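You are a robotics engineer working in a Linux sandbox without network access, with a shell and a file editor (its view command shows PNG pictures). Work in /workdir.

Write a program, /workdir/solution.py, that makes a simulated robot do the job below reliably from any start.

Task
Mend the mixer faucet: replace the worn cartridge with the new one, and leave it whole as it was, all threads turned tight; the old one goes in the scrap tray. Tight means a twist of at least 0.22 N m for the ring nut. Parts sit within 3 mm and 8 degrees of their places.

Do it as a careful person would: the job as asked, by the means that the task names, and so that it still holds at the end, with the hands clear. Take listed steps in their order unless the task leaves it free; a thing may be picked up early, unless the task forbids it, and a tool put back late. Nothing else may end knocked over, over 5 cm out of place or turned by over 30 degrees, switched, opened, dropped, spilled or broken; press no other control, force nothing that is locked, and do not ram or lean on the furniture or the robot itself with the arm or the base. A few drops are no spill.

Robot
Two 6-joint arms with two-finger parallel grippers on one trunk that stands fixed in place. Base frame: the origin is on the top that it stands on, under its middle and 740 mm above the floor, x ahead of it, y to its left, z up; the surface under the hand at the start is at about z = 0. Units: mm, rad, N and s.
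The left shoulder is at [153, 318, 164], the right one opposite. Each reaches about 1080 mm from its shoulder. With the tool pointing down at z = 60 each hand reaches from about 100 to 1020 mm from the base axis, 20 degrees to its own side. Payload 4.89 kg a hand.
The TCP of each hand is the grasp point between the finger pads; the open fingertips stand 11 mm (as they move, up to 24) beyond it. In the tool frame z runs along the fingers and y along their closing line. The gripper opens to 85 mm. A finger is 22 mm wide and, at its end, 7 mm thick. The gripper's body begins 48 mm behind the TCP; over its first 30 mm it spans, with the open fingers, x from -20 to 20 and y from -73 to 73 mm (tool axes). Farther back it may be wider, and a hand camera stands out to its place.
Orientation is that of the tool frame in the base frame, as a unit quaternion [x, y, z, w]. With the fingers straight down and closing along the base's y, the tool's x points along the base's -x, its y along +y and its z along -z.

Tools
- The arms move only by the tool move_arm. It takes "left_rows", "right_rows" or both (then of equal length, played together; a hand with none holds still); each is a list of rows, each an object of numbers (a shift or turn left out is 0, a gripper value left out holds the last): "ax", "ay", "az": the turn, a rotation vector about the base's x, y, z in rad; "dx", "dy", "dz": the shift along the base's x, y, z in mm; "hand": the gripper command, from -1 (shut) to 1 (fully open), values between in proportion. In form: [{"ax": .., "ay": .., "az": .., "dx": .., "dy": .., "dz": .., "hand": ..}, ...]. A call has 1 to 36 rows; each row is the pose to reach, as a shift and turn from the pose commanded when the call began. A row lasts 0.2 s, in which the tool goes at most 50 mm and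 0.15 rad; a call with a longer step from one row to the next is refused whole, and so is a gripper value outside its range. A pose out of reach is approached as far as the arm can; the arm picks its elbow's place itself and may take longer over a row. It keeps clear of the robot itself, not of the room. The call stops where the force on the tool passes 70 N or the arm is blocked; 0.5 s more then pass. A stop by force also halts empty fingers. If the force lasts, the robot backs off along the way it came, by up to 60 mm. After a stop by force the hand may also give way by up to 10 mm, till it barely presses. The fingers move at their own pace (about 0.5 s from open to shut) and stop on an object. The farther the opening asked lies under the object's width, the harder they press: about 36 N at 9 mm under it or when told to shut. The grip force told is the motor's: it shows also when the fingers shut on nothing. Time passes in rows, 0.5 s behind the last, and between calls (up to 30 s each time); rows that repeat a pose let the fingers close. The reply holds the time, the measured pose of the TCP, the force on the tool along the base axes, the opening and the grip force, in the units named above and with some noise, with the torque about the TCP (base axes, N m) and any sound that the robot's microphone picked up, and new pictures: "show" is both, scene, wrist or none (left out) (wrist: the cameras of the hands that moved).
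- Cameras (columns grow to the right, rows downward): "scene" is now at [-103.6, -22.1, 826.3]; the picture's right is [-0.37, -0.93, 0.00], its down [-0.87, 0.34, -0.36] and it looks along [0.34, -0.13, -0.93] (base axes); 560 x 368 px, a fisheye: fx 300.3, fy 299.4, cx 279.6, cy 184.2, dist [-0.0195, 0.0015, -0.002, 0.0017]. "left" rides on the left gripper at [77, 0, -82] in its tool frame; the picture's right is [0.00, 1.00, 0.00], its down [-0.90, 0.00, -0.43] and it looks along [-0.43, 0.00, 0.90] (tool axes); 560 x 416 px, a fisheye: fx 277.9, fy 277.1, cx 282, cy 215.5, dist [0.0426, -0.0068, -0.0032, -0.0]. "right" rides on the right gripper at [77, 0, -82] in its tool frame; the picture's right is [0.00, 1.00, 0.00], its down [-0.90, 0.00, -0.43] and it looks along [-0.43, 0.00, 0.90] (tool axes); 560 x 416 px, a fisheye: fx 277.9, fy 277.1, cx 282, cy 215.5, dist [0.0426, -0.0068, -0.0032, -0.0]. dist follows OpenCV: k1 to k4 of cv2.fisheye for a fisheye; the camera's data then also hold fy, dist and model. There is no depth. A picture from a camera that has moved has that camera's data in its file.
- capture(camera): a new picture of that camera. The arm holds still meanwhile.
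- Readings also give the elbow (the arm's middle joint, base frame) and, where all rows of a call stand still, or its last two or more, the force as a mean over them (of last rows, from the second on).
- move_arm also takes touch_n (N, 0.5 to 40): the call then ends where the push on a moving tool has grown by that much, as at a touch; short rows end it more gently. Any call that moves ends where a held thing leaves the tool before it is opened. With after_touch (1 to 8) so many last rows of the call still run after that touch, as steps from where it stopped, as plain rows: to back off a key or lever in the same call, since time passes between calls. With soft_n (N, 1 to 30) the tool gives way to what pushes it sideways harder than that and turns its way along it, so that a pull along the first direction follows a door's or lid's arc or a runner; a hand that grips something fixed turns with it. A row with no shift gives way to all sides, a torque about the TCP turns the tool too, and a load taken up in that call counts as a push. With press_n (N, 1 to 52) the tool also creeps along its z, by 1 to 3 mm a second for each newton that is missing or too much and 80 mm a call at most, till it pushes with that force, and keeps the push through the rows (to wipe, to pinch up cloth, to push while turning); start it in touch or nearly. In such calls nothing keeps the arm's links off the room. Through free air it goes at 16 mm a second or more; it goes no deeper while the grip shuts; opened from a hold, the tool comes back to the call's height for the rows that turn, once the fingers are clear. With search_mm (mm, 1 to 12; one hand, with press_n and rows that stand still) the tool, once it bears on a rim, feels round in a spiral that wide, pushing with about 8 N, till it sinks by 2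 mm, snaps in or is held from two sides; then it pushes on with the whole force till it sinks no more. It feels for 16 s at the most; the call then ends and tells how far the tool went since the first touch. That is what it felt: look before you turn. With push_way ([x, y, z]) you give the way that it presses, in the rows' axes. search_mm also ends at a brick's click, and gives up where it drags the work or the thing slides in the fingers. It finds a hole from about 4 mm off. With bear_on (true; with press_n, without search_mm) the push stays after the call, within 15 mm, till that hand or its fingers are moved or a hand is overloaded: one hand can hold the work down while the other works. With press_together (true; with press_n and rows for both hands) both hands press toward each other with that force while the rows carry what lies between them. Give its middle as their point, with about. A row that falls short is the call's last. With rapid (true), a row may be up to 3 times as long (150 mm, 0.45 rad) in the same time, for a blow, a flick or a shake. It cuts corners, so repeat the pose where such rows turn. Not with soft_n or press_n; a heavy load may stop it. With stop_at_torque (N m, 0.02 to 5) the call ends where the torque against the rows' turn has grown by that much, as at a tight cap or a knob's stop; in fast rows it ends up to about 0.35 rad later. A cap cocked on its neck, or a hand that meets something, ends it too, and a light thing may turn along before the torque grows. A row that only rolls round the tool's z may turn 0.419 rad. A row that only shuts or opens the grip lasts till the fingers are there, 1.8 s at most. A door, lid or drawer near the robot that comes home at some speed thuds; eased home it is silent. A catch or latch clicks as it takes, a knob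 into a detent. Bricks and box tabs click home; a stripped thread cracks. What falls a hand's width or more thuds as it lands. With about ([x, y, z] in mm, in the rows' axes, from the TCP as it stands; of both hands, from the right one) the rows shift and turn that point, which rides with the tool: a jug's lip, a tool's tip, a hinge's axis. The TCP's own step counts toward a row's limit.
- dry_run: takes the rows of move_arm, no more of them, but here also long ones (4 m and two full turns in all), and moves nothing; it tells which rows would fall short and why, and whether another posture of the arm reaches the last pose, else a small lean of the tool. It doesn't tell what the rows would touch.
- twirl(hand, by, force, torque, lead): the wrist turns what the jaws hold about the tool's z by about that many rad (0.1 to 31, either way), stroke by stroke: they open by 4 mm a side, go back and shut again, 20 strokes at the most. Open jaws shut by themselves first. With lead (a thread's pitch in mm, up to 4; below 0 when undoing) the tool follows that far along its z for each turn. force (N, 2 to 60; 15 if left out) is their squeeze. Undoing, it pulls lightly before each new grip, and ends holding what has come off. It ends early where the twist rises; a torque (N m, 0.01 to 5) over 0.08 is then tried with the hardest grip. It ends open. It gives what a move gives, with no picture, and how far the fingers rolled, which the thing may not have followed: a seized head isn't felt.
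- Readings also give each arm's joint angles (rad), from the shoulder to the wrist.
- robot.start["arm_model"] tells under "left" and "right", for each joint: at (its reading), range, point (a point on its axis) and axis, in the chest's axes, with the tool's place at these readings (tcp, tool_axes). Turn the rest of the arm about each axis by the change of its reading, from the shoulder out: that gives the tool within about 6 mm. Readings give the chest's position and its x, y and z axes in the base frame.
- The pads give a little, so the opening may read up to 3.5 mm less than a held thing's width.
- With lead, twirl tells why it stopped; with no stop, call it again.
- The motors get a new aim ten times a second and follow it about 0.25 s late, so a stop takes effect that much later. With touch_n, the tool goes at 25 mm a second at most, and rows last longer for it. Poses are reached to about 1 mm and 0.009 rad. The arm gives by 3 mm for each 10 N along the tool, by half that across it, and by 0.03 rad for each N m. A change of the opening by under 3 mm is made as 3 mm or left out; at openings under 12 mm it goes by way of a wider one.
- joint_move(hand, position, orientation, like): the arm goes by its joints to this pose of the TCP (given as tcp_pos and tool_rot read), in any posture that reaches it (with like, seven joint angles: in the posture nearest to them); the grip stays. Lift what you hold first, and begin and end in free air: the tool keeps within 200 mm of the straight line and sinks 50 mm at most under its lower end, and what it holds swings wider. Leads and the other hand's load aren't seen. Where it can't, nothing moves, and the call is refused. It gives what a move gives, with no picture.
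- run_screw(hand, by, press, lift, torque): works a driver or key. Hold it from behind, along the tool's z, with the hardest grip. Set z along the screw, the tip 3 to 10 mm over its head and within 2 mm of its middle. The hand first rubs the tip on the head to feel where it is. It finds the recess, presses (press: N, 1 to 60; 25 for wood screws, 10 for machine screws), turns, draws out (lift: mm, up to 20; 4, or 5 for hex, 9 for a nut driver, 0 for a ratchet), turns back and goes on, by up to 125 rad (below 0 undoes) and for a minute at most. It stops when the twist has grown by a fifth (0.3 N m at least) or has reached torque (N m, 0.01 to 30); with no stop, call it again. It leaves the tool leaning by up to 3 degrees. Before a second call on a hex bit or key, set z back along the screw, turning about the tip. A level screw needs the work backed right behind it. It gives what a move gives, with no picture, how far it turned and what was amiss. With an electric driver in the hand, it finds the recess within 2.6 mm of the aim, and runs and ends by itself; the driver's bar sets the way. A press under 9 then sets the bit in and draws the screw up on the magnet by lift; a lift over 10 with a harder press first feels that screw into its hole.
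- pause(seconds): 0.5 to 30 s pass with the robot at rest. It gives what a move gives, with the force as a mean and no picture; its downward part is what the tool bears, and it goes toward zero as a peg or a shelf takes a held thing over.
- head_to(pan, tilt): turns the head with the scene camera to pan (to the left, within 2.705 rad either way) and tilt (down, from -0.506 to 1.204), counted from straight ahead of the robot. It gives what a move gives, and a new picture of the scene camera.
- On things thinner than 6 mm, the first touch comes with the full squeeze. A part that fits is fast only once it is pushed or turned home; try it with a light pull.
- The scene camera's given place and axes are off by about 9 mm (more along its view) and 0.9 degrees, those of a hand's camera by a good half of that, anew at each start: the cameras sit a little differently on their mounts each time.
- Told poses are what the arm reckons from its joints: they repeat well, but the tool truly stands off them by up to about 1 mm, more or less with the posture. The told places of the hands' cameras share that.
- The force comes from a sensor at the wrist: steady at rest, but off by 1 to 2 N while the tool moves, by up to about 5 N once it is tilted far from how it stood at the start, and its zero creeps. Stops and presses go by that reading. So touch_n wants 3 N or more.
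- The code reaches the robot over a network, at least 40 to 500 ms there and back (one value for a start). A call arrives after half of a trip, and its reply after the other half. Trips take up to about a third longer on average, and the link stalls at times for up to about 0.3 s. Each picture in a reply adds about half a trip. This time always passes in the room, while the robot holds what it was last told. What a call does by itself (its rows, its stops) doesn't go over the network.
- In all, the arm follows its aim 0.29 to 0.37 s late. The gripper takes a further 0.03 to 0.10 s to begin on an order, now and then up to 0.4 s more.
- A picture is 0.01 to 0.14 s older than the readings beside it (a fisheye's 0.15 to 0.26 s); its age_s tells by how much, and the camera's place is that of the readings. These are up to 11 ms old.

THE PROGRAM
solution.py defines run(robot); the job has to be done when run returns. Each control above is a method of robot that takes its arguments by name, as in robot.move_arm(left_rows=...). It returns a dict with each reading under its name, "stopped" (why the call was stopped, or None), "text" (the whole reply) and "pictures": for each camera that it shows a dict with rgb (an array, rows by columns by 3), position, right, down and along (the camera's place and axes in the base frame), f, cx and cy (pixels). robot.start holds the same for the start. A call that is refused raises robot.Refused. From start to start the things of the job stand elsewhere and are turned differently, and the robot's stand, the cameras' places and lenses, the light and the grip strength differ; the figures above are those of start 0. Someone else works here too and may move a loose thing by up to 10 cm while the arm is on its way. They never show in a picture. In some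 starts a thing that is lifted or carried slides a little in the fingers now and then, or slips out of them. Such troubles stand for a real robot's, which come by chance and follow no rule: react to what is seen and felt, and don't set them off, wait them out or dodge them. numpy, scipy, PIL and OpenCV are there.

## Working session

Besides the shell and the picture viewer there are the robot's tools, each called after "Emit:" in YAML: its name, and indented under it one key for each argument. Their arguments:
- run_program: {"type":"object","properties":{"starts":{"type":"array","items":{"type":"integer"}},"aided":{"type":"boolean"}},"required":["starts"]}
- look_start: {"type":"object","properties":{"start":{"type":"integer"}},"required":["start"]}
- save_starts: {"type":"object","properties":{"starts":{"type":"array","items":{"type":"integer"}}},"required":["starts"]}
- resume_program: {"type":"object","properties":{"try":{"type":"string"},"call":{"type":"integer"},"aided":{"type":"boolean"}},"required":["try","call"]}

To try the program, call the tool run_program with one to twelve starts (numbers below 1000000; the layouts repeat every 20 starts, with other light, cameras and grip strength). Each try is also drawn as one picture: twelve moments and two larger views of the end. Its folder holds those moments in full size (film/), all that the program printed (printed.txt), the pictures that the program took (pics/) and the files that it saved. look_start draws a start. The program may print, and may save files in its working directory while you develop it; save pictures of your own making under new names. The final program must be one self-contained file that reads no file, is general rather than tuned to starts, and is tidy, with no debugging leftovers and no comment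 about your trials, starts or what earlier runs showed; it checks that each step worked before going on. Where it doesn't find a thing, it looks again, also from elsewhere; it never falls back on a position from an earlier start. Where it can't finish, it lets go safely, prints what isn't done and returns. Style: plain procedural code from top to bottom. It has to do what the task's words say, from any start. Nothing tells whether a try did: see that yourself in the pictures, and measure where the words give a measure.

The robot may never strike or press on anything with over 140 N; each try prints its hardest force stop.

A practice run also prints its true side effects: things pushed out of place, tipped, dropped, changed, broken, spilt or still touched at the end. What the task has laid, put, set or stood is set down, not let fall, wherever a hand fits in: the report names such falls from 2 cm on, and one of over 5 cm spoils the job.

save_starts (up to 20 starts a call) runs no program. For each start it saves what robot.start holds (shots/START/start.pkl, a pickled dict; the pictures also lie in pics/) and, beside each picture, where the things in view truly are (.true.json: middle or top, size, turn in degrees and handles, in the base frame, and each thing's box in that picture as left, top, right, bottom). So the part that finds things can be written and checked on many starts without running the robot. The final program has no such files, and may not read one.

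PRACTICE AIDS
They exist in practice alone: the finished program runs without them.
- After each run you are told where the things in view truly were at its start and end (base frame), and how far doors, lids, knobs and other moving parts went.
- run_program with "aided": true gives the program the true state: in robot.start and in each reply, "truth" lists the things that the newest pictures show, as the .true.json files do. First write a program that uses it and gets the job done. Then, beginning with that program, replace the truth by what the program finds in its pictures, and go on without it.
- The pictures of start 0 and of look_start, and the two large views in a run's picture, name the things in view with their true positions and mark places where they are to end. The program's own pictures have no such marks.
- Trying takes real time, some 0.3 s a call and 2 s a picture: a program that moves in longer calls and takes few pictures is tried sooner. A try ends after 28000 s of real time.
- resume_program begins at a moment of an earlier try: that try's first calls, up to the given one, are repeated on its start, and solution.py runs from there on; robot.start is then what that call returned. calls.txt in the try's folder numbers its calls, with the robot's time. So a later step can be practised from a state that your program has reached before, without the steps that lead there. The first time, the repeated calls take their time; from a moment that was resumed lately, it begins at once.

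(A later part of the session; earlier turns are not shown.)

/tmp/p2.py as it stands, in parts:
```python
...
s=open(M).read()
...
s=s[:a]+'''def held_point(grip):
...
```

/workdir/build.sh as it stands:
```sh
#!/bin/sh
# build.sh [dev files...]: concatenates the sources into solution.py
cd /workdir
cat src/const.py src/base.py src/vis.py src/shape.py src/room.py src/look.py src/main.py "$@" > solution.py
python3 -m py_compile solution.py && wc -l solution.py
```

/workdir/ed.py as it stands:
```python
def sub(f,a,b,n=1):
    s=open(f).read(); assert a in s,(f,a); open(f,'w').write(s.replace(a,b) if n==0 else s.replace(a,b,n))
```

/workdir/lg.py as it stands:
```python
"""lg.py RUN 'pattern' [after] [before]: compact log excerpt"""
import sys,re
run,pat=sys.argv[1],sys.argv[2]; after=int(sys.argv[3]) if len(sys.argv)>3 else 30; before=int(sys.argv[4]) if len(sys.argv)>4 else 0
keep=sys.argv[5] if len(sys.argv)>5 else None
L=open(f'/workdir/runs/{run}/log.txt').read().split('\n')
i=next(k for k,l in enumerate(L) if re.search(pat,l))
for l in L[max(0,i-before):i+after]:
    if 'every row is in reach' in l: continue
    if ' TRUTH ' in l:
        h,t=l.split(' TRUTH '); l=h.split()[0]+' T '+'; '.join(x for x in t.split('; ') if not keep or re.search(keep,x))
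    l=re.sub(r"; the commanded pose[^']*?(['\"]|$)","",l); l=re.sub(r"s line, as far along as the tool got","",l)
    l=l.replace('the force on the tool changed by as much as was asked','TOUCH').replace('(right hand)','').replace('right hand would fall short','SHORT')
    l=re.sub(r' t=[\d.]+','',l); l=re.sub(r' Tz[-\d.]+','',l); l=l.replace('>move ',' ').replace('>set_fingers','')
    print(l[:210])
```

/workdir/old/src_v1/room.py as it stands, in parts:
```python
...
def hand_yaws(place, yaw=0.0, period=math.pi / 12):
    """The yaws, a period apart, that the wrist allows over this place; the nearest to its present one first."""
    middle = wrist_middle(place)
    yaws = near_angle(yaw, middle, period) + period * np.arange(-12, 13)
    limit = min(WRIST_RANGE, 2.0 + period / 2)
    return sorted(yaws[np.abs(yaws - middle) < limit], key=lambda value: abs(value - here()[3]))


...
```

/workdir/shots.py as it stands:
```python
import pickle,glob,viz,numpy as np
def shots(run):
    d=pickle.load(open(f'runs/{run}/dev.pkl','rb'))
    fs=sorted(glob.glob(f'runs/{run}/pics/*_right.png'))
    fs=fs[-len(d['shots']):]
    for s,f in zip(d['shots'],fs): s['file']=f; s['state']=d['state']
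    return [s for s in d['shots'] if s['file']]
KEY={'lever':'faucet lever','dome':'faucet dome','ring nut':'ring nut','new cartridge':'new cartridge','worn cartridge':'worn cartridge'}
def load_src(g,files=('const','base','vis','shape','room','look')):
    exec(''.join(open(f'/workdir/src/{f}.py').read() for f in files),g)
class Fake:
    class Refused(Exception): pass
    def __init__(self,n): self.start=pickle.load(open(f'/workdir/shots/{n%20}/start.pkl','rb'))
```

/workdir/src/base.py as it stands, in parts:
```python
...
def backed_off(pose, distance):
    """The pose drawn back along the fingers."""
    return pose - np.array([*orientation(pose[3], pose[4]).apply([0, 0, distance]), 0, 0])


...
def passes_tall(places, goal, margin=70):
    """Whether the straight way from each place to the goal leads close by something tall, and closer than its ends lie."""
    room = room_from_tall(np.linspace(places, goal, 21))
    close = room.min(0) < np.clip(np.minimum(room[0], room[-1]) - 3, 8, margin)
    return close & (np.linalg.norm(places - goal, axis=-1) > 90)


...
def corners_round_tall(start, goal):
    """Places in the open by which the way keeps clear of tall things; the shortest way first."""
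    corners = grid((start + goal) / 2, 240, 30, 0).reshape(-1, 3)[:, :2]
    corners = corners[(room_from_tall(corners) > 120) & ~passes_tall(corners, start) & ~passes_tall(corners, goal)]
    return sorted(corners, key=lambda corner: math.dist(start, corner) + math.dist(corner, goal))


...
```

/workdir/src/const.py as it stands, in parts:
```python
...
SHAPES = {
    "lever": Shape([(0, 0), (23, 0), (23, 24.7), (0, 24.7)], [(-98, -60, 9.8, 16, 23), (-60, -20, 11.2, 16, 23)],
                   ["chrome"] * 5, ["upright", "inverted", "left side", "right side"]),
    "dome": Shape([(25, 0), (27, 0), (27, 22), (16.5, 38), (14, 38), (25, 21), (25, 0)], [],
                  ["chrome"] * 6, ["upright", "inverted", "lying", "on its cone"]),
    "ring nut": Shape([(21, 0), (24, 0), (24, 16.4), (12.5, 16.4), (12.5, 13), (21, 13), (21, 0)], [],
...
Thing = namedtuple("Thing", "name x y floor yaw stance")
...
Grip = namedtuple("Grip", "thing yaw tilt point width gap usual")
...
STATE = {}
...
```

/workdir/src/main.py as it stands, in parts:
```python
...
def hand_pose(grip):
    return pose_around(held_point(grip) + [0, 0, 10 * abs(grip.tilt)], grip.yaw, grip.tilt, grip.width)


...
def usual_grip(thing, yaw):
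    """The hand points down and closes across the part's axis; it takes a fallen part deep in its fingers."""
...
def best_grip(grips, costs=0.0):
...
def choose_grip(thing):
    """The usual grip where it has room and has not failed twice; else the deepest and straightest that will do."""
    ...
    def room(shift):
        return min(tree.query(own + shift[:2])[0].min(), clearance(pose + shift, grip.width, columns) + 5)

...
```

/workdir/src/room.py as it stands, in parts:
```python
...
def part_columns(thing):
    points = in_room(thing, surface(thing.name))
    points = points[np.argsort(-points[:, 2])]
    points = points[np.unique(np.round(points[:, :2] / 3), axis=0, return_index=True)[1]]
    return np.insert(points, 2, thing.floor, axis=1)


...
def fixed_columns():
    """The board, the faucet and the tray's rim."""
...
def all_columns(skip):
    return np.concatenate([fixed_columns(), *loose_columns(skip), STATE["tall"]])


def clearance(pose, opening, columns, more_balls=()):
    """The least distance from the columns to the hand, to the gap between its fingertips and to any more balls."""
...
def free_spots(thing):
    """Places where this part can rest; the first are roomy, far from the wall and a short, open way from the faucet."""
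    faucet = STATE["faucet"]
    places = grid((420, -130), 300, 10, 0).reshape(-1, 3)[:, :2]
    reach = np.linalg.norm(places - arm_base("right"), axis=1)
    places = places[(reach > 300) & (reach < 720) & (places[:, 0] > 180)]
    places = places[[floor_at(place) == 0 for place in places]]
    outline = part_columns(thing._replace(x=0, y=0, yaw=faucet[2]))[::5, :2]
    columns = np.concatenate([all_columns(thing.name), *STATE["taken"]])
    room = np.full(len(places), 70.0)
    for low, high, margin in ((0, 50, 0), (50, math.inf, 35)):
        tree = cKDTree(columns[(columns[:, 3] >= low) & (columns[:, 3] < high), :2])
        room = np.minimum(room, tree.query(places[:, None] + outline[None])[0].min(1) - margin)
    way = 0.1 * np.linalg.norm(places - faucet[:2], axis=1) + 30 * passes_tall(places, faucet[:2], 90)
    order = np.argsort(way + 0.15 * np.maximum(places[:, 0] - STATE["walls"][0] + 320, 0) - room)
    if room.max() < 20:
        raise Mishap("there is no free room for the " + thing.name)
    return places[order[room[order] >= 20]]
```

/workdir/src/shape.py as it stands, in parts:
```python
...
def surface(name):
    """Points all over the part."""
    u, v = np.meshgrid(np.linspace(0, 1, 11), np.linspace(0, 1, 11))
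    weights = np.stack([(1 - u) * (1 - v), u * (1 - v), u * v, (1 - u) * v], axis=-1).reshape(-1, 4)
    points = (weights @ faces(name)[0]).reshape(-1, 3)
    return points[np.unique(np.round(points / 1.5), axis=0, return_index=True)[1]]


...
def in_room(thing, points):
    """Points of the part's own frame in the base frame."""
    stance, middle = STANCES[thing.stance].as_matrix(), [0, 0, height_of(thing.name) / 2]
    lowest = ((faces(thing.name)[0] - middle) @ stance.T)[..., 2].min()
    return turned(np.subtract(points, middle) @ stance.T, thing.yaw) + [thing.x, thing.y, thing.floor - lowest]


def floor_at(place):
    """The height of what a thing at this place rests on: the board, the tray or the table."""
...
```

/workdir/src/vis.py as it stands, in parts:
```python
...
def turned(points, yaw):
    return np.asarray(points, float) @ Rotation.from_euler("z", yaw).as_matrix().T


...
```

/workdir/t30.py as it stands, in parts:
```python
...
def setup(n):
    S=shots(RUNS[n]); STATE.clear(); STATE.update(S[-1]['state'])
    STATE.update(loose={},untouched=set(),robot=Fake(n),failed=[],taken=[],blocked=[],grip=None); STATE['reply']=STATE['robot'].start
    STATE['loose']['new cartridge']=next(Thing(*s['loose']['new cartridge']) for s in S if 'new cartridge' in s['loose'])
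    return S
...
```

View /workdir/tmp/maps.png

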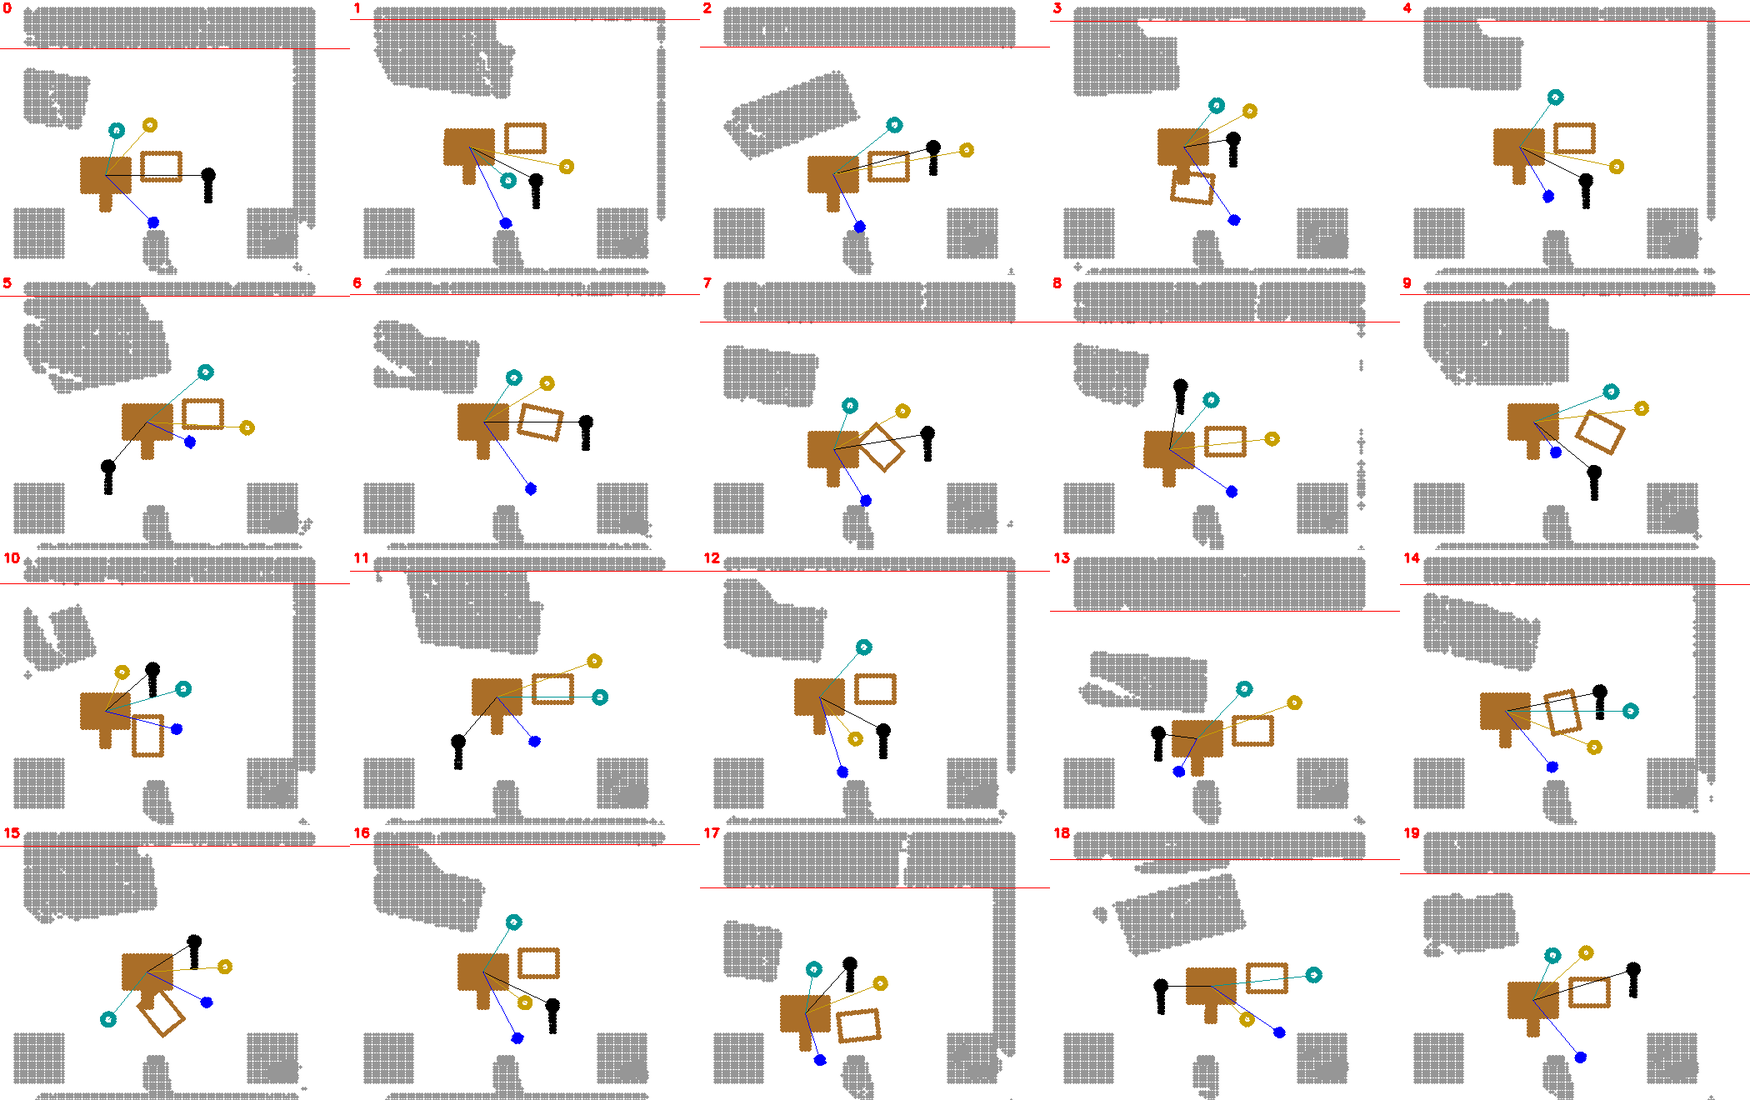

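```bash
cd /workdir && python3 - <<'E'
from ed import sub
sub('src/room.py','''    way = 0.1 * np.linalg.norm(places - faucet[:2], axis=1) + 30 * passes_tall(places, faucet[:2], 90)
    order = np.argsort(way + 0.15 * np.maximum(places[:, 0] - STATE["walls"][0] + 320, 0) - room)
''','''    way = 0.1 * np.linalg.norm(places - faucet[:2], axis=1) + 30 * passes_tall(places, faucet[:2], 90)
    order = np.argsort(way - room)
''')
sub('src/room.py','''    """Places where this part can rest; the first are roomy, far from the wall and a short, open way from the faucet."""''',
'''    """Places where this part can rest; roomy ones with a short and open way to the faucet come first."""''')
E
cat > t34.py <<'E'
"""offline: the new cartridge's grip in all layouts, and ways round tall things"""
import t30
from t30 import *
G=t30.__dict__; G['command']=lambda name,**a: {'text':''}
def show(g):
    p=hand_pose(g); cols=all_columns(g.thing.name); cols=cols[cols[:,3]>g.thing.floor]
    return 'yaw %.0f tilt %.2f w %.1f usual %s room %.1f'%(math.degrees(g.yaw),g.tilt,g.width,g.usual,clearance(p,g.gap,cols))
for n in range(20):
    setup(n); STATE['untouched']={'lever'}; th=STATE['loose']['new cartridge']; STATE['untouched']=set()
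    out=show(choose_grip(th))
    f=STATE['faucet'][:2]; P=np.array([STATE['walls'][0]-90,f[1]-160])
    c=corners_round_tall(P,f)[:1] if passes_tall(P,f) else None
    lev=Thing('lever',0,0,0.0,STATE['faucet'][2],'upright'); p=free_spots(lev)[0]
    g=best_grip([usual_grip(lev._replace(x=p[0],y=p[1]),y) for y in hand_yaws(p,lev.yaw,math.pi)])
    print(n,round(th.x),round(th.y),out,'| lever',p,show(g),'| from',P.round(),'corner',c and np.round(c[0]))
E
python3 t34.py; python3 final.py; ./build.sh src/dev.py src/x_drop.py
```

```text
0 98 8 yaw 149 tilt 0.00 w 10.5 usual True room 1.2 | lever [500. 120.] yaw -0 tilt 0.00 w 45.5 usual True room 67.2 | from [635.  20.] corner None
1 96 -2 yaw 166 tilt 0.00 w 10.5 usual True room 6.0 | lever [ 250. -110.] yaw -0 tilt 0.00 w 45.5 usual True room 90.9 | from [740. -30.] corner [ 555. -160.]
2 84 -15 yaw 168 tilt -0.35 w 12.0 usual False room 9.6 | lever [ 520. -190.] yaw -0 tilt 0.00 w 45.5 usual True room 103.0 | from [640. -80.] corner [365. -90.]
3 108 -104 yaw 9 tilt 0.00 w 10.5 usual True room 33.8 | lever [ 400. -100.] yaw -0 tilt 0.00 w 45.5 usual True room 48.8 | from [735. -80.] corner None
4 193 26 yaw -13 tilt 0.00 w 10.5 usual True room 49.9 | lever [ 250. -110.] yaw 0 tilt 0.00 w 45.5 usual True room 74.4 | from [735. -30.] corner None
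5 298 -124 yaw 7 tilt 0.00 w 10.5 usual True room 51.8 | lever [210. 170.] yaw -0 tilt 0.00 w 45.5 usual True room 58.6 | from [ 735. -131.] corner [ 582. -171.]
6 130 -92 yaw -3 tilt 0.00 w 10.5 usual True room 21.8 | lever [600. -60.] yaw -0 tilt 0.00 w 45.5 usual True room 88.4 | from [740. -80.] corner None
7 87 -36 yaw 150 tilt -0.35 w 12.0 usual False room 12.2 | lever [500.  20.] yaw -0 tilt 0.00 w 45.5 usual True room 58.0 | from [640. -80.] corner None
8 120 -94 yaw 5 tilt 0.00 w 10.5 usual True room 33.7 | lever [500.  90.] yaw -0 tilt 0.00 w 45.5 usual True room 58.0 | from [640. -30.] corner None
9 262 -2 yaw -26 tilt 0.00 w 10.5 usual True room 27.5 | lever [ 190. -140.] yaw -0 tilt 0.00 w 45.5 usual True room 59.8 | from [740. -80.] corner [ 555. -240.]
10 255 -76 yaw 39 tilt 0.00 w 10.5 usual True room 46.8 | lever [470.  10.] yaw 0 tilt 0.00 w 45.5 usual True room 91.8 | from [690.  20.] corner None
11 211 -104 yaw 26 tilt 0.00 w 10.5 usual True room 82.9 | lever [210. 170.] yaw 0 tilt 0.00 w 45.5 usual True room 57.6 | from [ 735. -129.] corner []
12 100 46 yaw 212 tilt 0.00 w 10.5 usual True room 10.8 | lever [ 250. -100.] yaw -0 tilt 0.00 w 45.5 usual True room 87.9 | from [735. -30.] corner [613. -10.]
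13 102 96 yaw -30 tilt 0.00 w 10.5 usual True room 16.3 | lever [240. 170.] yaw -0 tilt 0.00 w 45.5 usual True room 13.1 | from [ 590. -130.] corner [ 285. -110.]
14 118 12 yaw -52 tilt 0.00 w 10.5 usual True room 11.5 | lever [ 390. -160.] yaw -0 tilt 0.00 w 45.5 usual True room 48.9 | from [685.  20.] corner [ 533. -110.]
15 262 -184 yaw -5 tilt 0.00 w 10.5 usual True room 85.5 | lever [ 480. -140.] yaw -0 tilt 0.00 w 45.5 usual True room 59.2 | from [ 735. -130.] corner [402.  10.]
16 132 -43 yaw -72 tilt 0.00 w 10.5 usual True room 25.6 | lever [ 250. -170.] yaw 0 tilt 0.00 w 45.5 usual True room 91.0 | from [740. -80.] corner None
17 54 128 yaw -20 tilt 0.00 w 10.5 usual True room 18.6 | lever [450. 140.] yaw -0 tilt 0.00 w 45.5 usual True room 58.6 | from [585.  20.] corner None
18 153 -266 yaw -118 tilt 0.00 w 10.5 usual True room 19.4 | lever [320. 160.] yaw -0 tilt 0.00 w 45.5 usual True room 49.1 | from [ 685. -180.] corner [ 472. -250.]
19 64 -90 yaw 119 tilt 0.00 w 10.5 usual True room 5.2 | lever [500.  10.] yaw -0 tilt 0.00 w 45.5 usual True room 58.0 | from [635. -80.] corner None
unused top: []
1481 lines; longest 125
state keys: ['blocked', 'failed', 'faucet', 'first views', 'grip', 'loose', 'mount', 'reply', 'rested at', 'robot', 'table colour', 'taken', 'tall', 'tray', 'untouched', 'walls']
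1578 solution.py
```

Emit:
run_program:
  starts: [80,81,82,85,87,89,91,93,94,99]
  aided: true

```text
start 80: the program ran to its end; ended at 1069 s after 620 calls; force stops 0; side effects: mx worn was dropped, not set down; mx lever was dropped, not set down; mx cartridge was dropped, not set down; mx nut was dropped, not set down; picture: runs/032_start80/film.png
truly, at the start (base frame, mm): new cartridge middle [98.0, 8.0, 36.0], turned -36.0 degrees; faucet lever middle [232.0, 180.0, 156.0], turned -90.0 degrees; faucet dome middle [270.0, 180.0, 124.0], turned -90.0 degrees; scrap top [300.0, -20.0, 4.0], turned -90.0 degrees; scrap tray middle [300.0, -20.0, 11.0], turned -90.0 degrees; leaflet middle [556.0, 459.0, 133.0], turned -99.0 degrees
truly, at the end (base frame, mm): new cartridge middle [270.0, 180.0, 126.0], turned 89.0 degrees; faucet lever middle [233.0, 180.0, 157.0], turned -91.0 degrees; faucet dome middle [270.0, 180.0, 124.0], turned -88.0 degrees; worn cartridge middle [301.0, -24.0, 40.0], turned -96.0 degrees; scrap top [300.0, -20.0, 4.0], turned -90.0 degrees; scrap tray middle [300.0, -20.0, 11.0], turned -90.0 degrees
Trying again: deliberate drop of the dome
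Trying again: deliberate drop of the ring nut
Trying again: deliberate drop of the worn cartridge
Trying again: deliberate drop of the new cartridge
Trying again: deliberate drop of the lever
The faucet is mended.

start 81: the program ran to its end; ended at 1063 s after 606 calls; force stops 0; side effects: mx worn was dropped, not set down; mx nut was dropped, not set down; mx cartridge was dropped, not set down; mx lever was dropped, not set down; picture: runs/032_start81/film.png
truly, at the start (base frame, mm): new cartridge middle [95.0, -2.0, 36.0], turned -102.0 degrees; faucet lever middle [332.0, 130.0, 156.0], turned -90.0 degrees; faucet dome middle [370.0, 130.0, 124.0], turned -90.0 degrees; scrap top [400.0, -70.0, 4.0], turned -90.0 degrees; leaflet middle [663.0, 187.0, 133.0], turned -97.0 degrees; scrap tray middle [400.0, -70.0, 11.0], turned -90.0 degrees
truly, at the end (base frame, mm): faucet lever middle [332.0, 130.0, 157.0], turned -90.0 degrees; faucet dome middle [370.0, 130.0, 124.0], turned -47.0 degrees; worn cartridge middle [398.0, -68.0, 40.0], turned -134.0 degrees; scrap top [400.0, -70.0, 4.0], turned -90.0 degrees; scrap tray middle [400.0, -70.0, 11.0], turned -90.0 degrees; leaflet middle [663.0, 187.0, 133.0], turned -97.0 degrees
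Trying again: deliberate drop of the dome
Trying again: deliberate drop of the worn cartridge
Trying again: deliberate drop of the new cartridge
Trying again: the fingers missed the new cartridge
Trying again: deliberate drop of the ring nut
Trying again: deliberate drop of the lever
The faucet is mended.

start 82: the program ran to its end; ended at 1266 s after 829 calls; force stops 0; side effects: mx nut was dropped, not set down; mx lever was dropped, not set down; mx cartridge was dropped, not set down; picture: runs/032_start82/film.png
truly, at the start (base frame, mm): new cartridge middle [84.0, -15.0, 36.0], turned 176.0 degrees; faucet lever middle [232.0, 80.0, 156.0], turned -90.0 degrees; faucet dome middle [270.0, 80.0, 124.0], turned -90.0 degrees; scrap top [300.0, -120.0, 4.0], turned -90.0 degrees; leaflet middle [487.0, 216.0, 133.0], turned -70.0 degrees
truly, at the end (base frame, mm): new cartridge middle [270.0, 80.0, 126.0], turned 90.0 degrees; faucet lever middle [482.0, -190.0, 13.0], turned -90.0 degrees; faucet dome middle [341.0, -290.0, 19.0], turned -90.0 degrees; worn cartridge middle [288.0, -98.0, 21.0], turned 47.0 degrees; scrap top [299.0, -119.0, 4.0], turned -90.0 degrees; leaflet middle [487.0, 216.0, 133.0], turned -70.0 degrees
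Trying again: deliberate drop of the lever
Trying again: deliberate drop of the worn cartridge
Trying again: deliberate drop of the new cartridge
Trying again: the fingers missed the new cartridge
Trying again: deliberate drop of the ring nut
Trying again: the ring nut was not found
Trying again: the ring nut was not found
Trying again: the ring nut was not found
Trying again: the ring nut was not found
Trying again: the ring nut was not found
Trying again: the ring nut was not found
Trying again: the ring nut was not found
Trying again: the ring nut was not found
Trying again: the ring nut was not found
Trying again: the ring nut was not found
Stopped, as the ring nut was not found. Not done: fit the ring nut, fit the dome, fit the lever, check the tray.

start 85: the program ran to its end; ended at 713 s after 462 calls; force stops 0; side effects: none; picture: runs/032_start85/film.png
truly, at the start (base frame, mm): new cartridge middle [300.0, -124.0, 36.0], turned 176.0 degrees; faucet lever middle [332.0, 30.0, 156.0], turned -90.0 degrees; faucet dome middle [370.0, 30.0, 124.0], turned -90.0 degrees; scrap top [400.0, -170.0, 4.0], turned -90.0 degrees; leaflet middle [604.0, 165.0, 133.0], turned -79.0 degrees; scrap tray middle [400.0, -170.0, 11.0], turned -90.0 degrees
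truly, at the end (base frame, mm): new cartridge middle [370.0, 30.0, 126.0], turned 89.0 degrees; faucet lever middle [332.0, 30.0, 157.0], turned -91.0 degrees; faucet dome middle [370.0, 30.0, 124.0], turned -90.0 degrees; worn cartridge middle [384.0, -167.0, 21.0], turned -90.0 degrees; scrap top [386.0, -169.0, 4.0], turned -91.0 degrees; scrap tray middle [386.0, -169.0, 11.0], turned -91.0 degrees
Trying again: deliberate drop of the ring nut
Trying again: deliberate drop of the worn cartridge
Trying again: deliberate drop of the lever
The faucet is mended.

start 87: the program ran to its end; ended at 1158 s after 614 calls; force stops 0; side effects: mx nut was dropped, not set down; mx cartridge was dropped, not set down; mx lever was dropped, not set down; picture: runs/032_start87/film.png
truly, at the start (base frame, mm): new cartridge middle [87.0, -36.0, 36.0], turned -24.0 degrees; faucet lever middle [232.0, 80.0, 156.0], turned -90.0 degrees; faucet dome middle [270.0, 80.0, 124.0], turned -90.0 degrees; scrap top [278.0, -90.0, 4.0], turned 45.0 degrees; leaflet middle [537.0, 353.0, 133.0], turned -97.0 degrees; scrap tray middle [278.0, -90.0, 11.0], turned 45.0 degrees
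truly, at the end (base frame, mm): new cartridge middle [270.0, 80.0, 126.0], turned -90.0 degrees; faucet lever middle [232.0, 80.0, 157.0], turned -90.0 degrees; faucet dome middle [270.0, 80.0, 124.0], turned -134.0 degrees; worn cartridge middle [289.0, -100.0, 21.0], turned -51.0 degrees; scrap top [280.0, -90.0, 4.0], turned 45.0 degrees; scrap tray middle [280.0, -90.0, 11.0], turned 45.0 degrees
Trying again: deliberate drop of the lever
Trying again: deliberate drop of the worn cartridge
Trying again: deliberate drop of the new cartridge
Trying again: deliberate drop of the ring nut
Trying again: deliberate drop of the dome
The faucet is mended.

start 89: the program ran to its end; ended at 474 s after 301 calls; force stops 0; side effects: none; picture: runs/032_start89/film.png
truly, at the start (base frame, mm): new cartridge middle [261.0, -1.0, 36.0], turned 153.0 degrees; faucet lever middle [332.0, 80.0, 156.0], turned -90.0 degrees; faucet dome middle [370.0, 80.0, 124.0], turned -90.0 degrees; scrap top [331.0, -161.0, 4.0], turned 64.0 degrees; leaflet middle [602.0, 161.0, 133.0], turned -89.0 degrees; scrap tray middle [331.0, -161.0, 11.0], turned 64.0 degrees
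truly, at the end (base frame, mm): new cartridge middle [500.0, 79.0, 34.0], turned 90.0 degrees; faucet lever middle [154.0, -130.0, 13.0], turned -90.0 degrees; ring nut middle [396.0, -84.0, 8.0], turned 140.0 degrees; faucet dome middle [422.0, -202.0, 19.0], turned -89.0 degrees; worn cartridge middle [333.0, -160.0, 40.0], turned -89.0 degrees; scrap top [331.0, -161.0, 4.0], turned 64.0 degrees; leaflet middle [602.0, 162.0, 133.0], turned -89.0 degrees; scrap tray middle [331.0, -161.0, 11.0], turned 64.0 degrees
Trying again: deliberate drop of the dome
Trying again: deliberate drop of the ring nut
Trying again: deliberate drop of the new cartridge
Trying again: the hand has no room at the new cartridge
Trying again: the hand has no room at the new cartridge
Trying again: the hand has no room at the new cartridge
Trying again: the hand has no room at the new cartridge
Trying again: the hand has no room at the new cartridge
Trying again: the hand has no room at the new cartridge
Trying again: the hand has no room at the new cartridge
Trying again: the hand has no room at the new cartridge
Trying again: the hand has no room at the new cartridge
Trying again: the hand has no room at the new cartridge
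Stopped, as the hand has no room at the new cartridge. Not done: fit the new cartridge, fit the ring nut, fit the dome, fit the lever, check the tray.

start 91: the program ran to its end; ended at 854 s after 567 calls; force stops 0; side effects: none; picture: runs/032_start91/film.png
truly, at the start (base frame, mm): new cartridge middle [212.0, -105.0, 36.0], turned -63.0 degrees; faucet lever middle [332.0, 30.0, 156.0], turned -90.0 degrees; faucet dome middle [370.0, 30.0, 124.0], turned -90.0 degrees; scrap top [400.0, -170.0, 4.0], turned -90.0 degrees; leaflet middle [638.0, 85.0, 133.0], turned -96.0 degrees; scrap tray middle [400.0, -170.0, 11.0], turned -90.0 degrees
truly, at the end (base frame, mm): new cartridge middle [370.0, 30.0, 126.0], turned -89.0 degrees; faucet lever middle [332.0, 29.0, 157.0], turned -89.0 degrees; faucet dome middle [370.0, 30.0, 124.0], turned 80.0 degrees; worn cartridge middle [408.0, -174.0, 21.0], turned -91.0 degrees; scrap top [403.0, -170.0, 4.0], turned -90.0 degrees; scrap tray middle [403.0, -170.0, 11.0], turned -90.0 degrees; leaflet middle [638.0, 85.0, 133.0], turned -96.0 degrees
Trying again: deliberate drop of the lever
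Trying again: deliberate drop of the dome
Trying again: deliberate drop of the ring nut
Trying again: deliberate drop of the worn cartridge
Trying again: the hand was stopped on its way, or lost what it held
Trying again: the fingers missed the dome
The faucet is mended.

start 93: the program ran to its end; ended at 817 s after 549 calls; force stops 0; side effects: mx worn was dropped, not set down; picture: runs/032_start93/film.png
truly, at the start (base frame, mm): new cartridge middle [101.0, 96.0, 36.0], turned -119.0 degrees; faucet lever middle [182.0, 30.0, 156.0], turned -90.0 degrees; faucet dome middle [220.0, 30.0, 124.0], turned -90.0 degrees; scrap top [250.0, -170.0, 4.0], turned -90.0 degrees; leaflet middle [422.0, 206.0, 133.0], turned -94.0 degrees
truly, at the end (base frame, mm): new cartridge middle [220.0, 30.0, 126.0], turned -90.0 degrees; faucet lever middle [182.0, 30.0, 157.0], turned -90.0 degrees; faucet dome middle [220.0, 30.0, 124.0], turned 59.0 degrees; worn cartridge middle [235.0, -138.0, 40.0], turned -137.0 degrees; scrap top [249.0, -168.0, 4.0], turned -90.0 degrees; scrap tray middle [249.0, -168.0, 11.0], turned -90.0 degrees
Trying again: deliberate drop of the lever
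Trying again: deliberate drop of the worn cartridge
Trying again: deliberate drop of the new cartridge
Trying again: deliberate drop of the dome
Trying again: the lever caught on something or slipped out of the fingers
The faucet is mended.

start 94: the program ran to its end; ended at 767 s after 482 calls; force stops 0; side effects: mx worn was dropped, not set down; mx lever was dropped, not set down; mx cartridge was dropped, not set down; picture: runs/032_start94/film.png
truly, at the start (base frame, mm): new cartridge middle [119.0, 11.0, 36.0], turned -53.0 degrees; faucet lever middle [282.0, 180.0, 156.0], turned -90.0 degrees; faucet dome middle [320.0, 180.0, 124.0], turned -90.0 degrees; scrap top [314.0, -26.0, 4.0], turned 13.0 degrees; scrap tray middle [314.0, -26.0, 11.0], turned 13.0 degrees; leaflet middle [597.0, 272.0, 133.0], turned -102.0 degrees
truly, at the end (base frame, mm): new cartridge middle [320.0, 180.0, 126.0], turned 90.0 degrees; faucet lever middle [282.0, 180.0, 156.0], turned -90.0 degrees; faucet dome middle [320.0, 180.0, 124.0], turned -94.0 degrees; worn cartridge middle [319.0, -23.0, 21.0], turned -157.0 degrees; scrap top [317.0, -26.0, 4.0], turned 13.0 degrees; scrap tray middle [317.0, -26.0, 11.0], turned 13.0 degrees
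Trying again: deliberate drop of the lever
Trying again: something is in the way of the dome
Trying again: deliberate drop of the worn cartridge
Trying again: the worn cartridge is not where it belongs
Trying again: deliberate drop of the new cartridge
The faucet is mended.

start 99: the program ran to its end; ended at 798 s after 449 calls; force stops 0; side effects: none; picture: runs/032_start99/film.png
truly, at the start (base frame, mm): new cartridge middle [64.0, -89.0, 36.0], turned -57.0 degrees; faucet lever middle [232.0, 80.0, 156.0], turned -90.0 degrees; faucet dome middle [270.0, 80.0, 124.0], turned -90.0 degrees; scrap top [300.0, -120.0, 4.0], turned -90.0 degrees; leaflet middle [534.0, 353.0, 133.0], turned -82.0 degrees; scrap tray middle [300.0, -120.0, 11.0], turned -90.0 degrees
truly, at the end (base frame, mm): new cartridge middle [270.0, 80.0, 126.0], turned 90.0 degrees; faucet lever middle [232.0, 80.0, 157.0], turned -90.0 degrees; faucet dome middle [270.0, 80.0, 124.0], turned -67.0 degrees; worn cartridge middle [304.0, -118.0, 40.0], turned -90.0 degrees; scrap top [300.0, -120.0, 4.0], turned -90.0 degrees; scrap tray middle [300.0, -120.0, 11.0], turned -90.0 degrees
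Trying again: deliberate drop of the ring nut
Trying again: deliberate drop of the new cartridge
Trying again: deliberate drop of the dome
The faucet is mended.
```

```bash
cd /workdir; python3 lg.py 032_start82 'DROP ring' 46 2 ring | grep -v 'travel' | cut -c1-190 | head -36; echo; python3 lg.py 032_start89 'DROP new' 40 2 new | grep -v 'travel' | cut -c1-190 | head -22
```

```text
## DROP ring nut [348.40 -73.80 235.40 1.57 0.50]
## MISHAP deliberate drop of the ring nut
360 take_off>feel_top>descend [269.7, 80.7, 148.9] y179.9 t-0.0 F[0.7, -0.2, 1.2] op32.0 ["stopped in row 18 : TOUCH"]
361 take_off>feel_top>push [269.7, 80.7, 148.8] y179.9 t-0.0 F[0.9, 0.0, 2.9] op32.0 
362 take_off>feel_top>push [269.7, 80.8, 148.7] y179.8 t0.0 F[0.4, -0.1, 5.3] op32.5 
## top ring nut -3.80
363 take_off>feel_top>ease>nudge [269.7, 80.7, 148.7] y179.8 t0.0 F[0.8, 0.0, 3.3] op32.0 
364 take_off>feel_top>rise [269.7, 80.6, 234.4] y179.9 t0.0 F[1.3, 0.4, -0.1] op32.0 
367 take_off>take_hold>descend [269.7, 80.7, 135.6] y179.9 t0.0 F[0.8, -0.2, 0.6] op70.0 
368 take_off>take_hold>squeeze [269.7, 79.9, 135.8] y179.8 t0.0 F[0.2, 0.7, 1.3] op40.8 
369 take_off>free_hand>let_go [269.7, 79.9, 135.7] y179.8 t0.0 F[0.4, -0.1, 0.2] op62.7 
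370 take_off>free_hand>rise [269.7, 80.1, 235.1] y179.8 t0.1 F[0.7, -0.2, -0.5] op62.7 
374 T 
378 T ringnut [739.0, 526.0, 23.0] 100.0/84
382 T 
386 T 
390 T ringnut [739.0, 526.0, 23.0] 100.0/84
394 T ringnut [739.0, 526.0, 23.0] 100.0/84
395 lookout_views>route><genexpr>>reachable SHORT: row 6, 7 (row 6: joint 6 at its end (1 is at the shoulder); short by 20.0 mm and 0.017 rad;
396 lookout_views>route><genexpr>>reachable SHORT: row 10, 11 (row 10: joint 6 at its end (1 is at the shoulder); short by 20.0 mm and 0.035 r

## DROP new cartridge [370.50 79.40 235.10 -0.00 -0.52]
## MISHAP deliberate drop of the new cartridge
206 free_hand>let_go [370.4, 79.4, 234.9] y0.1 t-29.5 F[-0.9, -1.1, -1.9] op22.1 
209 take_off>feel_top>descend [370.3, 80.1, 179.0] y-0.0 t0.2 F[0.1, 0.3, -0.7] op0.0 
## top new cartridge -7.17
210 take_off>feel_top>rise [370.2, 80.2, 234.6] y0.0 t0.2 F[-0.1, 0.5, -0.8] op0.0 
211 take_off>free_hand>let_go [370.2, 80.2, 234.5] y0.0 t0.2 F[-0.1, 0.4, -0.6] op22.1 
215 T newcart [500.0, 79.0, 34.0] 90.0/55
219 T newcart [500.0, 79.0, 34.0] 90.0/55
## candidate new cartridge 0.60 [493.00 85.50 0.00 -0.90 upright]
223 T newcart [500.0, 79.0, 34.0] 90.0/55
## sight new cartridge [[0.61 501.50 84.00 0.00 -2.97 lying]]
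227 T newcart [500.0, 79.0, 34.0] 90.0/55
## candidate new cartridge 0.58 [495.50 85.00 0.00 -3.59 upright]
## candidate new cartridge 0.28 [58.50 -555.00 0.00 2.09 lying]
231 T newcart [500.0, 79.0, 34.0] 90.0/55
235 T newcart [500.0, 79.0, 34.0] 90.0/55
## candidate new cartridge 0.60 [494.00 78.00 0.00 2.96 lying]
```

```bash
cd /workdir && cat > t35.py <<'E'
"""offline: share of fallen parts against the leaflet/wall/board that have a grip"""
import t30,time,sys
from t30 import *
G=t30.__dict__; G['command']=lambda name,**a: {'text':''}
rng=np.random.default_rng(1)
def askew(thing):
    grips=[]
    for yaw in hand_yaws((thing.x,thing.y),0.0,math.pi/8):
        x,y,z=in_room(thing._replace(x=0,y=0,floor=0,yaw=thing.yaw-yaw),surface(thing.name)).T
        for along in range(-54,55,12):
            b=y[np.abs(x-along)<12]; p=y[(np.abs(x-along)<5)&(z>9)]
            if len(p) and 15<np.ptp(b)<74:
                for tilt in (0,0.35,-0.35,0.7,-0.7):
                    grips.append(Grip(thing,yaw,tilt,turned([along,(b.min()+b.max())/2,14],yaw-thing.yaw),np.ptp(b),np.ptp(b)+10,False))
    return grips
res=[]
for n in range(20):
    setup(n); del STATE['loose']['new cartridge']; f=STATE['faucet'][:2]
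    cols=np.concatenate([STATE['tall'],fixed_columns()]); cols=cols[cols[:,2]<10]; tree=cKDTree(cols[:,:2]); k=0
    while k<8:
        name=rng.choice(['lever','dome','ring nut','new cartridge']); st=rng.choice([s for s in SHAPES[name].stances if not(name=='new cartridge' and s=='upright')])
        p=f+rng.uniform(-300,300,2)
        if np.linalg.norm(p-f)>300 or p[0]<60 or p[1]>f[1]+150 or floor_at(p): continue
        th=Thing(str(name),p[0],p[1],0.0,rng.uniform(-3,3),str(st)); d,i=tree.query(part_columns(th)[:,:2])
        if not 3<d.min()<10: continue
        k+=1; kind='tall' if cols[i[d.argmin()],3]>200 else 'low'
        if kind=='tall': kind='robot' if p[0]<230 else 'leaflet'
        try: choose_grip(th); r='ok'
        except Mishap:
            try: best_grip(askew(th)); r='askew'
            except (Mishap,IndexError): r='none'
        res.append((kind,str(name),r))
import collections
for kind in ('low','robot','leaflet'):
    print(kind,sorted(collections.Counter((nm,r) for k,nm,r in res if k==kind).items()))
S=shots('032_start89'); setup(9); STATE.update(S[-1]['state']); STATE['loose']={}
th=Thing('new cartridge',501.5,84,0.0,-2.97,'lying')
try: g=best_grip(askew(th)); print(g[1:],clearance(hand_pose(g),g.gap,all_columns(th.name)))
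except Mishap as e: print(e)
E
time python3 t35.py
```

```text
low [(('dome', 'ok'), 24), (('lever', 'ok'), 32), (('new cartridge', 'ok'), 34), (('ring nut', 'ok'), 33)]
robot [(('lever', 'ok'), 4), (('new cartridge', 'ok'), 1)]
leaflet [(('dome', 'ok'), 11), (('lever', 'ok'), 5), (('new cartridge', 'ok'), 8), (('ring nut', 'ok'), 8)]
(np.float64(-0.39269908169872414), -0.35, array([ 8.91584498,  2.86752062, 14.        ]), np.float64(49.305911064973216), np.float64(59.305911064973216), False) -9.135356405762415
real	1m16.965s
user	1m0.451s
sys	0m16.635s
```

```bash
cd /workdir && cat > t36.py <<'E'
import t30
from t30 import *
G=t30.__dict__; G['command']=lambda name,**a: {'text':''}
S=shots('032_start89'); setup(9); STATE.update(S[-1]['state']); STATE['loose']={}
th=Thing('new cartridge',501.5,84,0.0,-2.97,'lying'); cols=all_columns(th.name); tall=cols[cols[:,3]>80]
def bg(grips,costs):
    R=[(round(clearance(hand_pose(g),g.gap,cols)),round(clearance(backed_off(hand_pose(g),80),g.gap,tall)),round(math.degrees(g.yaw)),g.tilt,g.point.round(),round(g.width)) for g in grips]
    for r in sorted(R,key=lambda r:-r[0])[:5]: print(r)
G['best_grip']=bg
choose_grip(th); T=STATE['tall']; print(T[(abs(T[:,1]-84)<30)&(T[:,0]>400),0].min())
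print([ (s['call'],s['file'][-13:]) for s in S if 210<s['call']<240])
E
python3 t36.py
```

```text
(-13, -28, 10, -0.35, array([-18.,   0.,  14.]), 24)
(-13, -28, 10, -0.35, array([-18.,   0.,  14.]), 24)
(-13, -27, 10, -0.35, array([-18.,   0.,  21.]), 24)
(-13, -27, 10, -0.35, array([-18.,   0.,  21.]), 24)
(-20, -17, 10, 0, array([24.,  0., 14.]), 35)
510.0
[(215, '251_right.png'), (219, '255_right.png'), (223, '260_right.png'), (227, '264_right.png'), (231, '268_right.png'), (235, '272_right.png'), (239, '277_right.png')]
```

```bash
cd /workdir && python3 final.py && cp solution.py old/solution_v6.py && md5sum solution.py && diff old/solution_final.py solution.py | grep '^[<>]' | cut -c1-150 | grep '^>' ; awk 'length>122' solution.py | wc -l
```

```text
unused top: []
1481 lines; longest 125
state keys: ['blocked', 'failed', 'faucet', 'first views', 'grip', 'loose', 'mount', 'reply', 'rested at', 'robot', 'table colour', 'taken', 'tall', 'tray', 'untouched', 'walls']
053b7da89a71d0f80e1f099ada1c38a0  solution.py
> APPROACH = 80.0
> def backed_off(pose, distance):
>     """The pose drawn back along the fingers."""
>     return pose - np.array([*orientation(pose[3], pose[4]).apply([0, 0, distance]), 0, 0])
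> 
> 
> def room_from_tall(places):
>     return cKDTree(STATE["tall"][:, :2]).query(places)[0]
> 
> 
> def passes_tall(places, goal, margin=70):
>     """Whether the straight way from each place to the goal leads close by something tall, and closer than its ends lie."""
>     room = room_from_tall(np.linspace(places, goal, 21))
>     close = room.min(0) < np.clip(np.minimum(room[0], room[-1]) - 3, 8, margin)
>     return close & (np.linalg.norm(places - goal, axis=-1) > 90)
> 
> 
>     level = TALL + 80 if passes_tall(start[:2], goal[:2]) else CARRY_Z
> def way_by(corner, start, goal):
>     """Two legs; the hand turns at the corner between them."""
>     arrival, departure = (within_wrist_range(np.array([*corner, CARRY_Z, *pose[3:]])) for pose in (start, goal))
>     return leg(start, arrival)[:-1] + leg(departure, goal)
> 
> 
> def corners_round_tall(start, goal):
>     """Places in the open by which the way keeps clear of tall things; the shortest way first."""
>     corners = grid((start + goal) / 2, 240, 30, 0).reshape(-1, 3)[:, :2]
>     corners = corners[(room_from_tall(corners) > 120) & ~passes_tall(corners, start) & ~passes_tall(corners, goal)]
>     return sorted(corners, key=lambda corner: math.dist(start, corner) + math.dist(corner, goal))
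> 
> 
>     """A way that the arm can go, straight or by a corner; None if there is none.
> 
>     A part is carried round tall things rather than high over them.
>     """
>     ways = [leg(start, goal), way_by(LOOKOUTS[0][:2], start, goal)]
>     if STATE["grip"] and goal[2] < TALL and passes_tall(start[:2], goal[:2]):
>         ways = [way_by(corner, start, goal) for corner in corners_round_tall(start[:2], goal[:2])[:1]] + ways
>     return next((way for way in ways if reachable(*way)), None)
>         if route(poses[best]) and (poses[best, 4] == 0 or route(backed_off(poses[best], APPROACH))):
>     """Places where this part can rest; roomy ones with a short and open way to the faucet come first."""
>     way = 0.1 * np.linalg.norm(places - faucet[:2], axis=1) + 30 * passes_tall(places, faucet[:2], 90)
>     order = np.argsort(way - room)
>     for back, z in ((0, HOVER_Z), (70, HOVER_Z), (140, TALL + 60)):
>             pose = np.array([place[0] - back * math.cos(yaw), place[1] - back * math.sin(yaw), z, yaw, 0])
>     """(score, thing) wherever the part seems to lie from the lookouts; most parts only where the table has changed."""
>                 yield score, thing
>     """Notes how a loose part rests. It looks where the part was last; failing that, or after a missed grip, all over.
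> 
>     What is seen only from afar counts for less than a close look.
>     """
>         for score, thing in candidates(name):
>             place, best = (thing.x, thing.y), max(best, (0.6 * score, thing), key=lambda pair: pair[0])
>     columns = columns[(columns[:, 3] > thing.floor) & (cKDTree(poses[:, :2]).query(columns[:, :2])[0] < 220)]
>     tall = columns[columns[:, 3] > APPROACH]
>     rooms = [min(clearance(pose, grip.gap, columns), clearance(backed_off(pose, APPROACH), grip.gap, tall), 10)
>              for pose, grip in zip(poses, grips)]
>     best = best_pose(poses, rooms, costs)
>     """The usual grip where it has room and has not failed twice; else the deepest and straightest that will do."""
>     for other in [grip for k, grip in enumerate(STATE["failed"]) if k or not grip.usual]:
>     travel(lifted(pose + APPROACH * back, HOVER_Z), opening=grip.gap)
>     arrived = move(pose + APPROACH * back, pose, step=5.0, touch_n=6)
>     move(pose + max(APPROACH, short + 10) * back, step=20.0)
>     """Finds a loose part, grips it and lifts it. A grip counts as failed till a usual one holds or the part is set down."""
>     aside = here() + way_out(grip)
>     way = backed_off(here(), 12), backed_off(aside, 12), backed_off(aside, APPROACH)
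>     if not (move(*way, step=10.0, touch_n=15) and holds(grip.width)):
>     STATE["failed"].clear()
5
```

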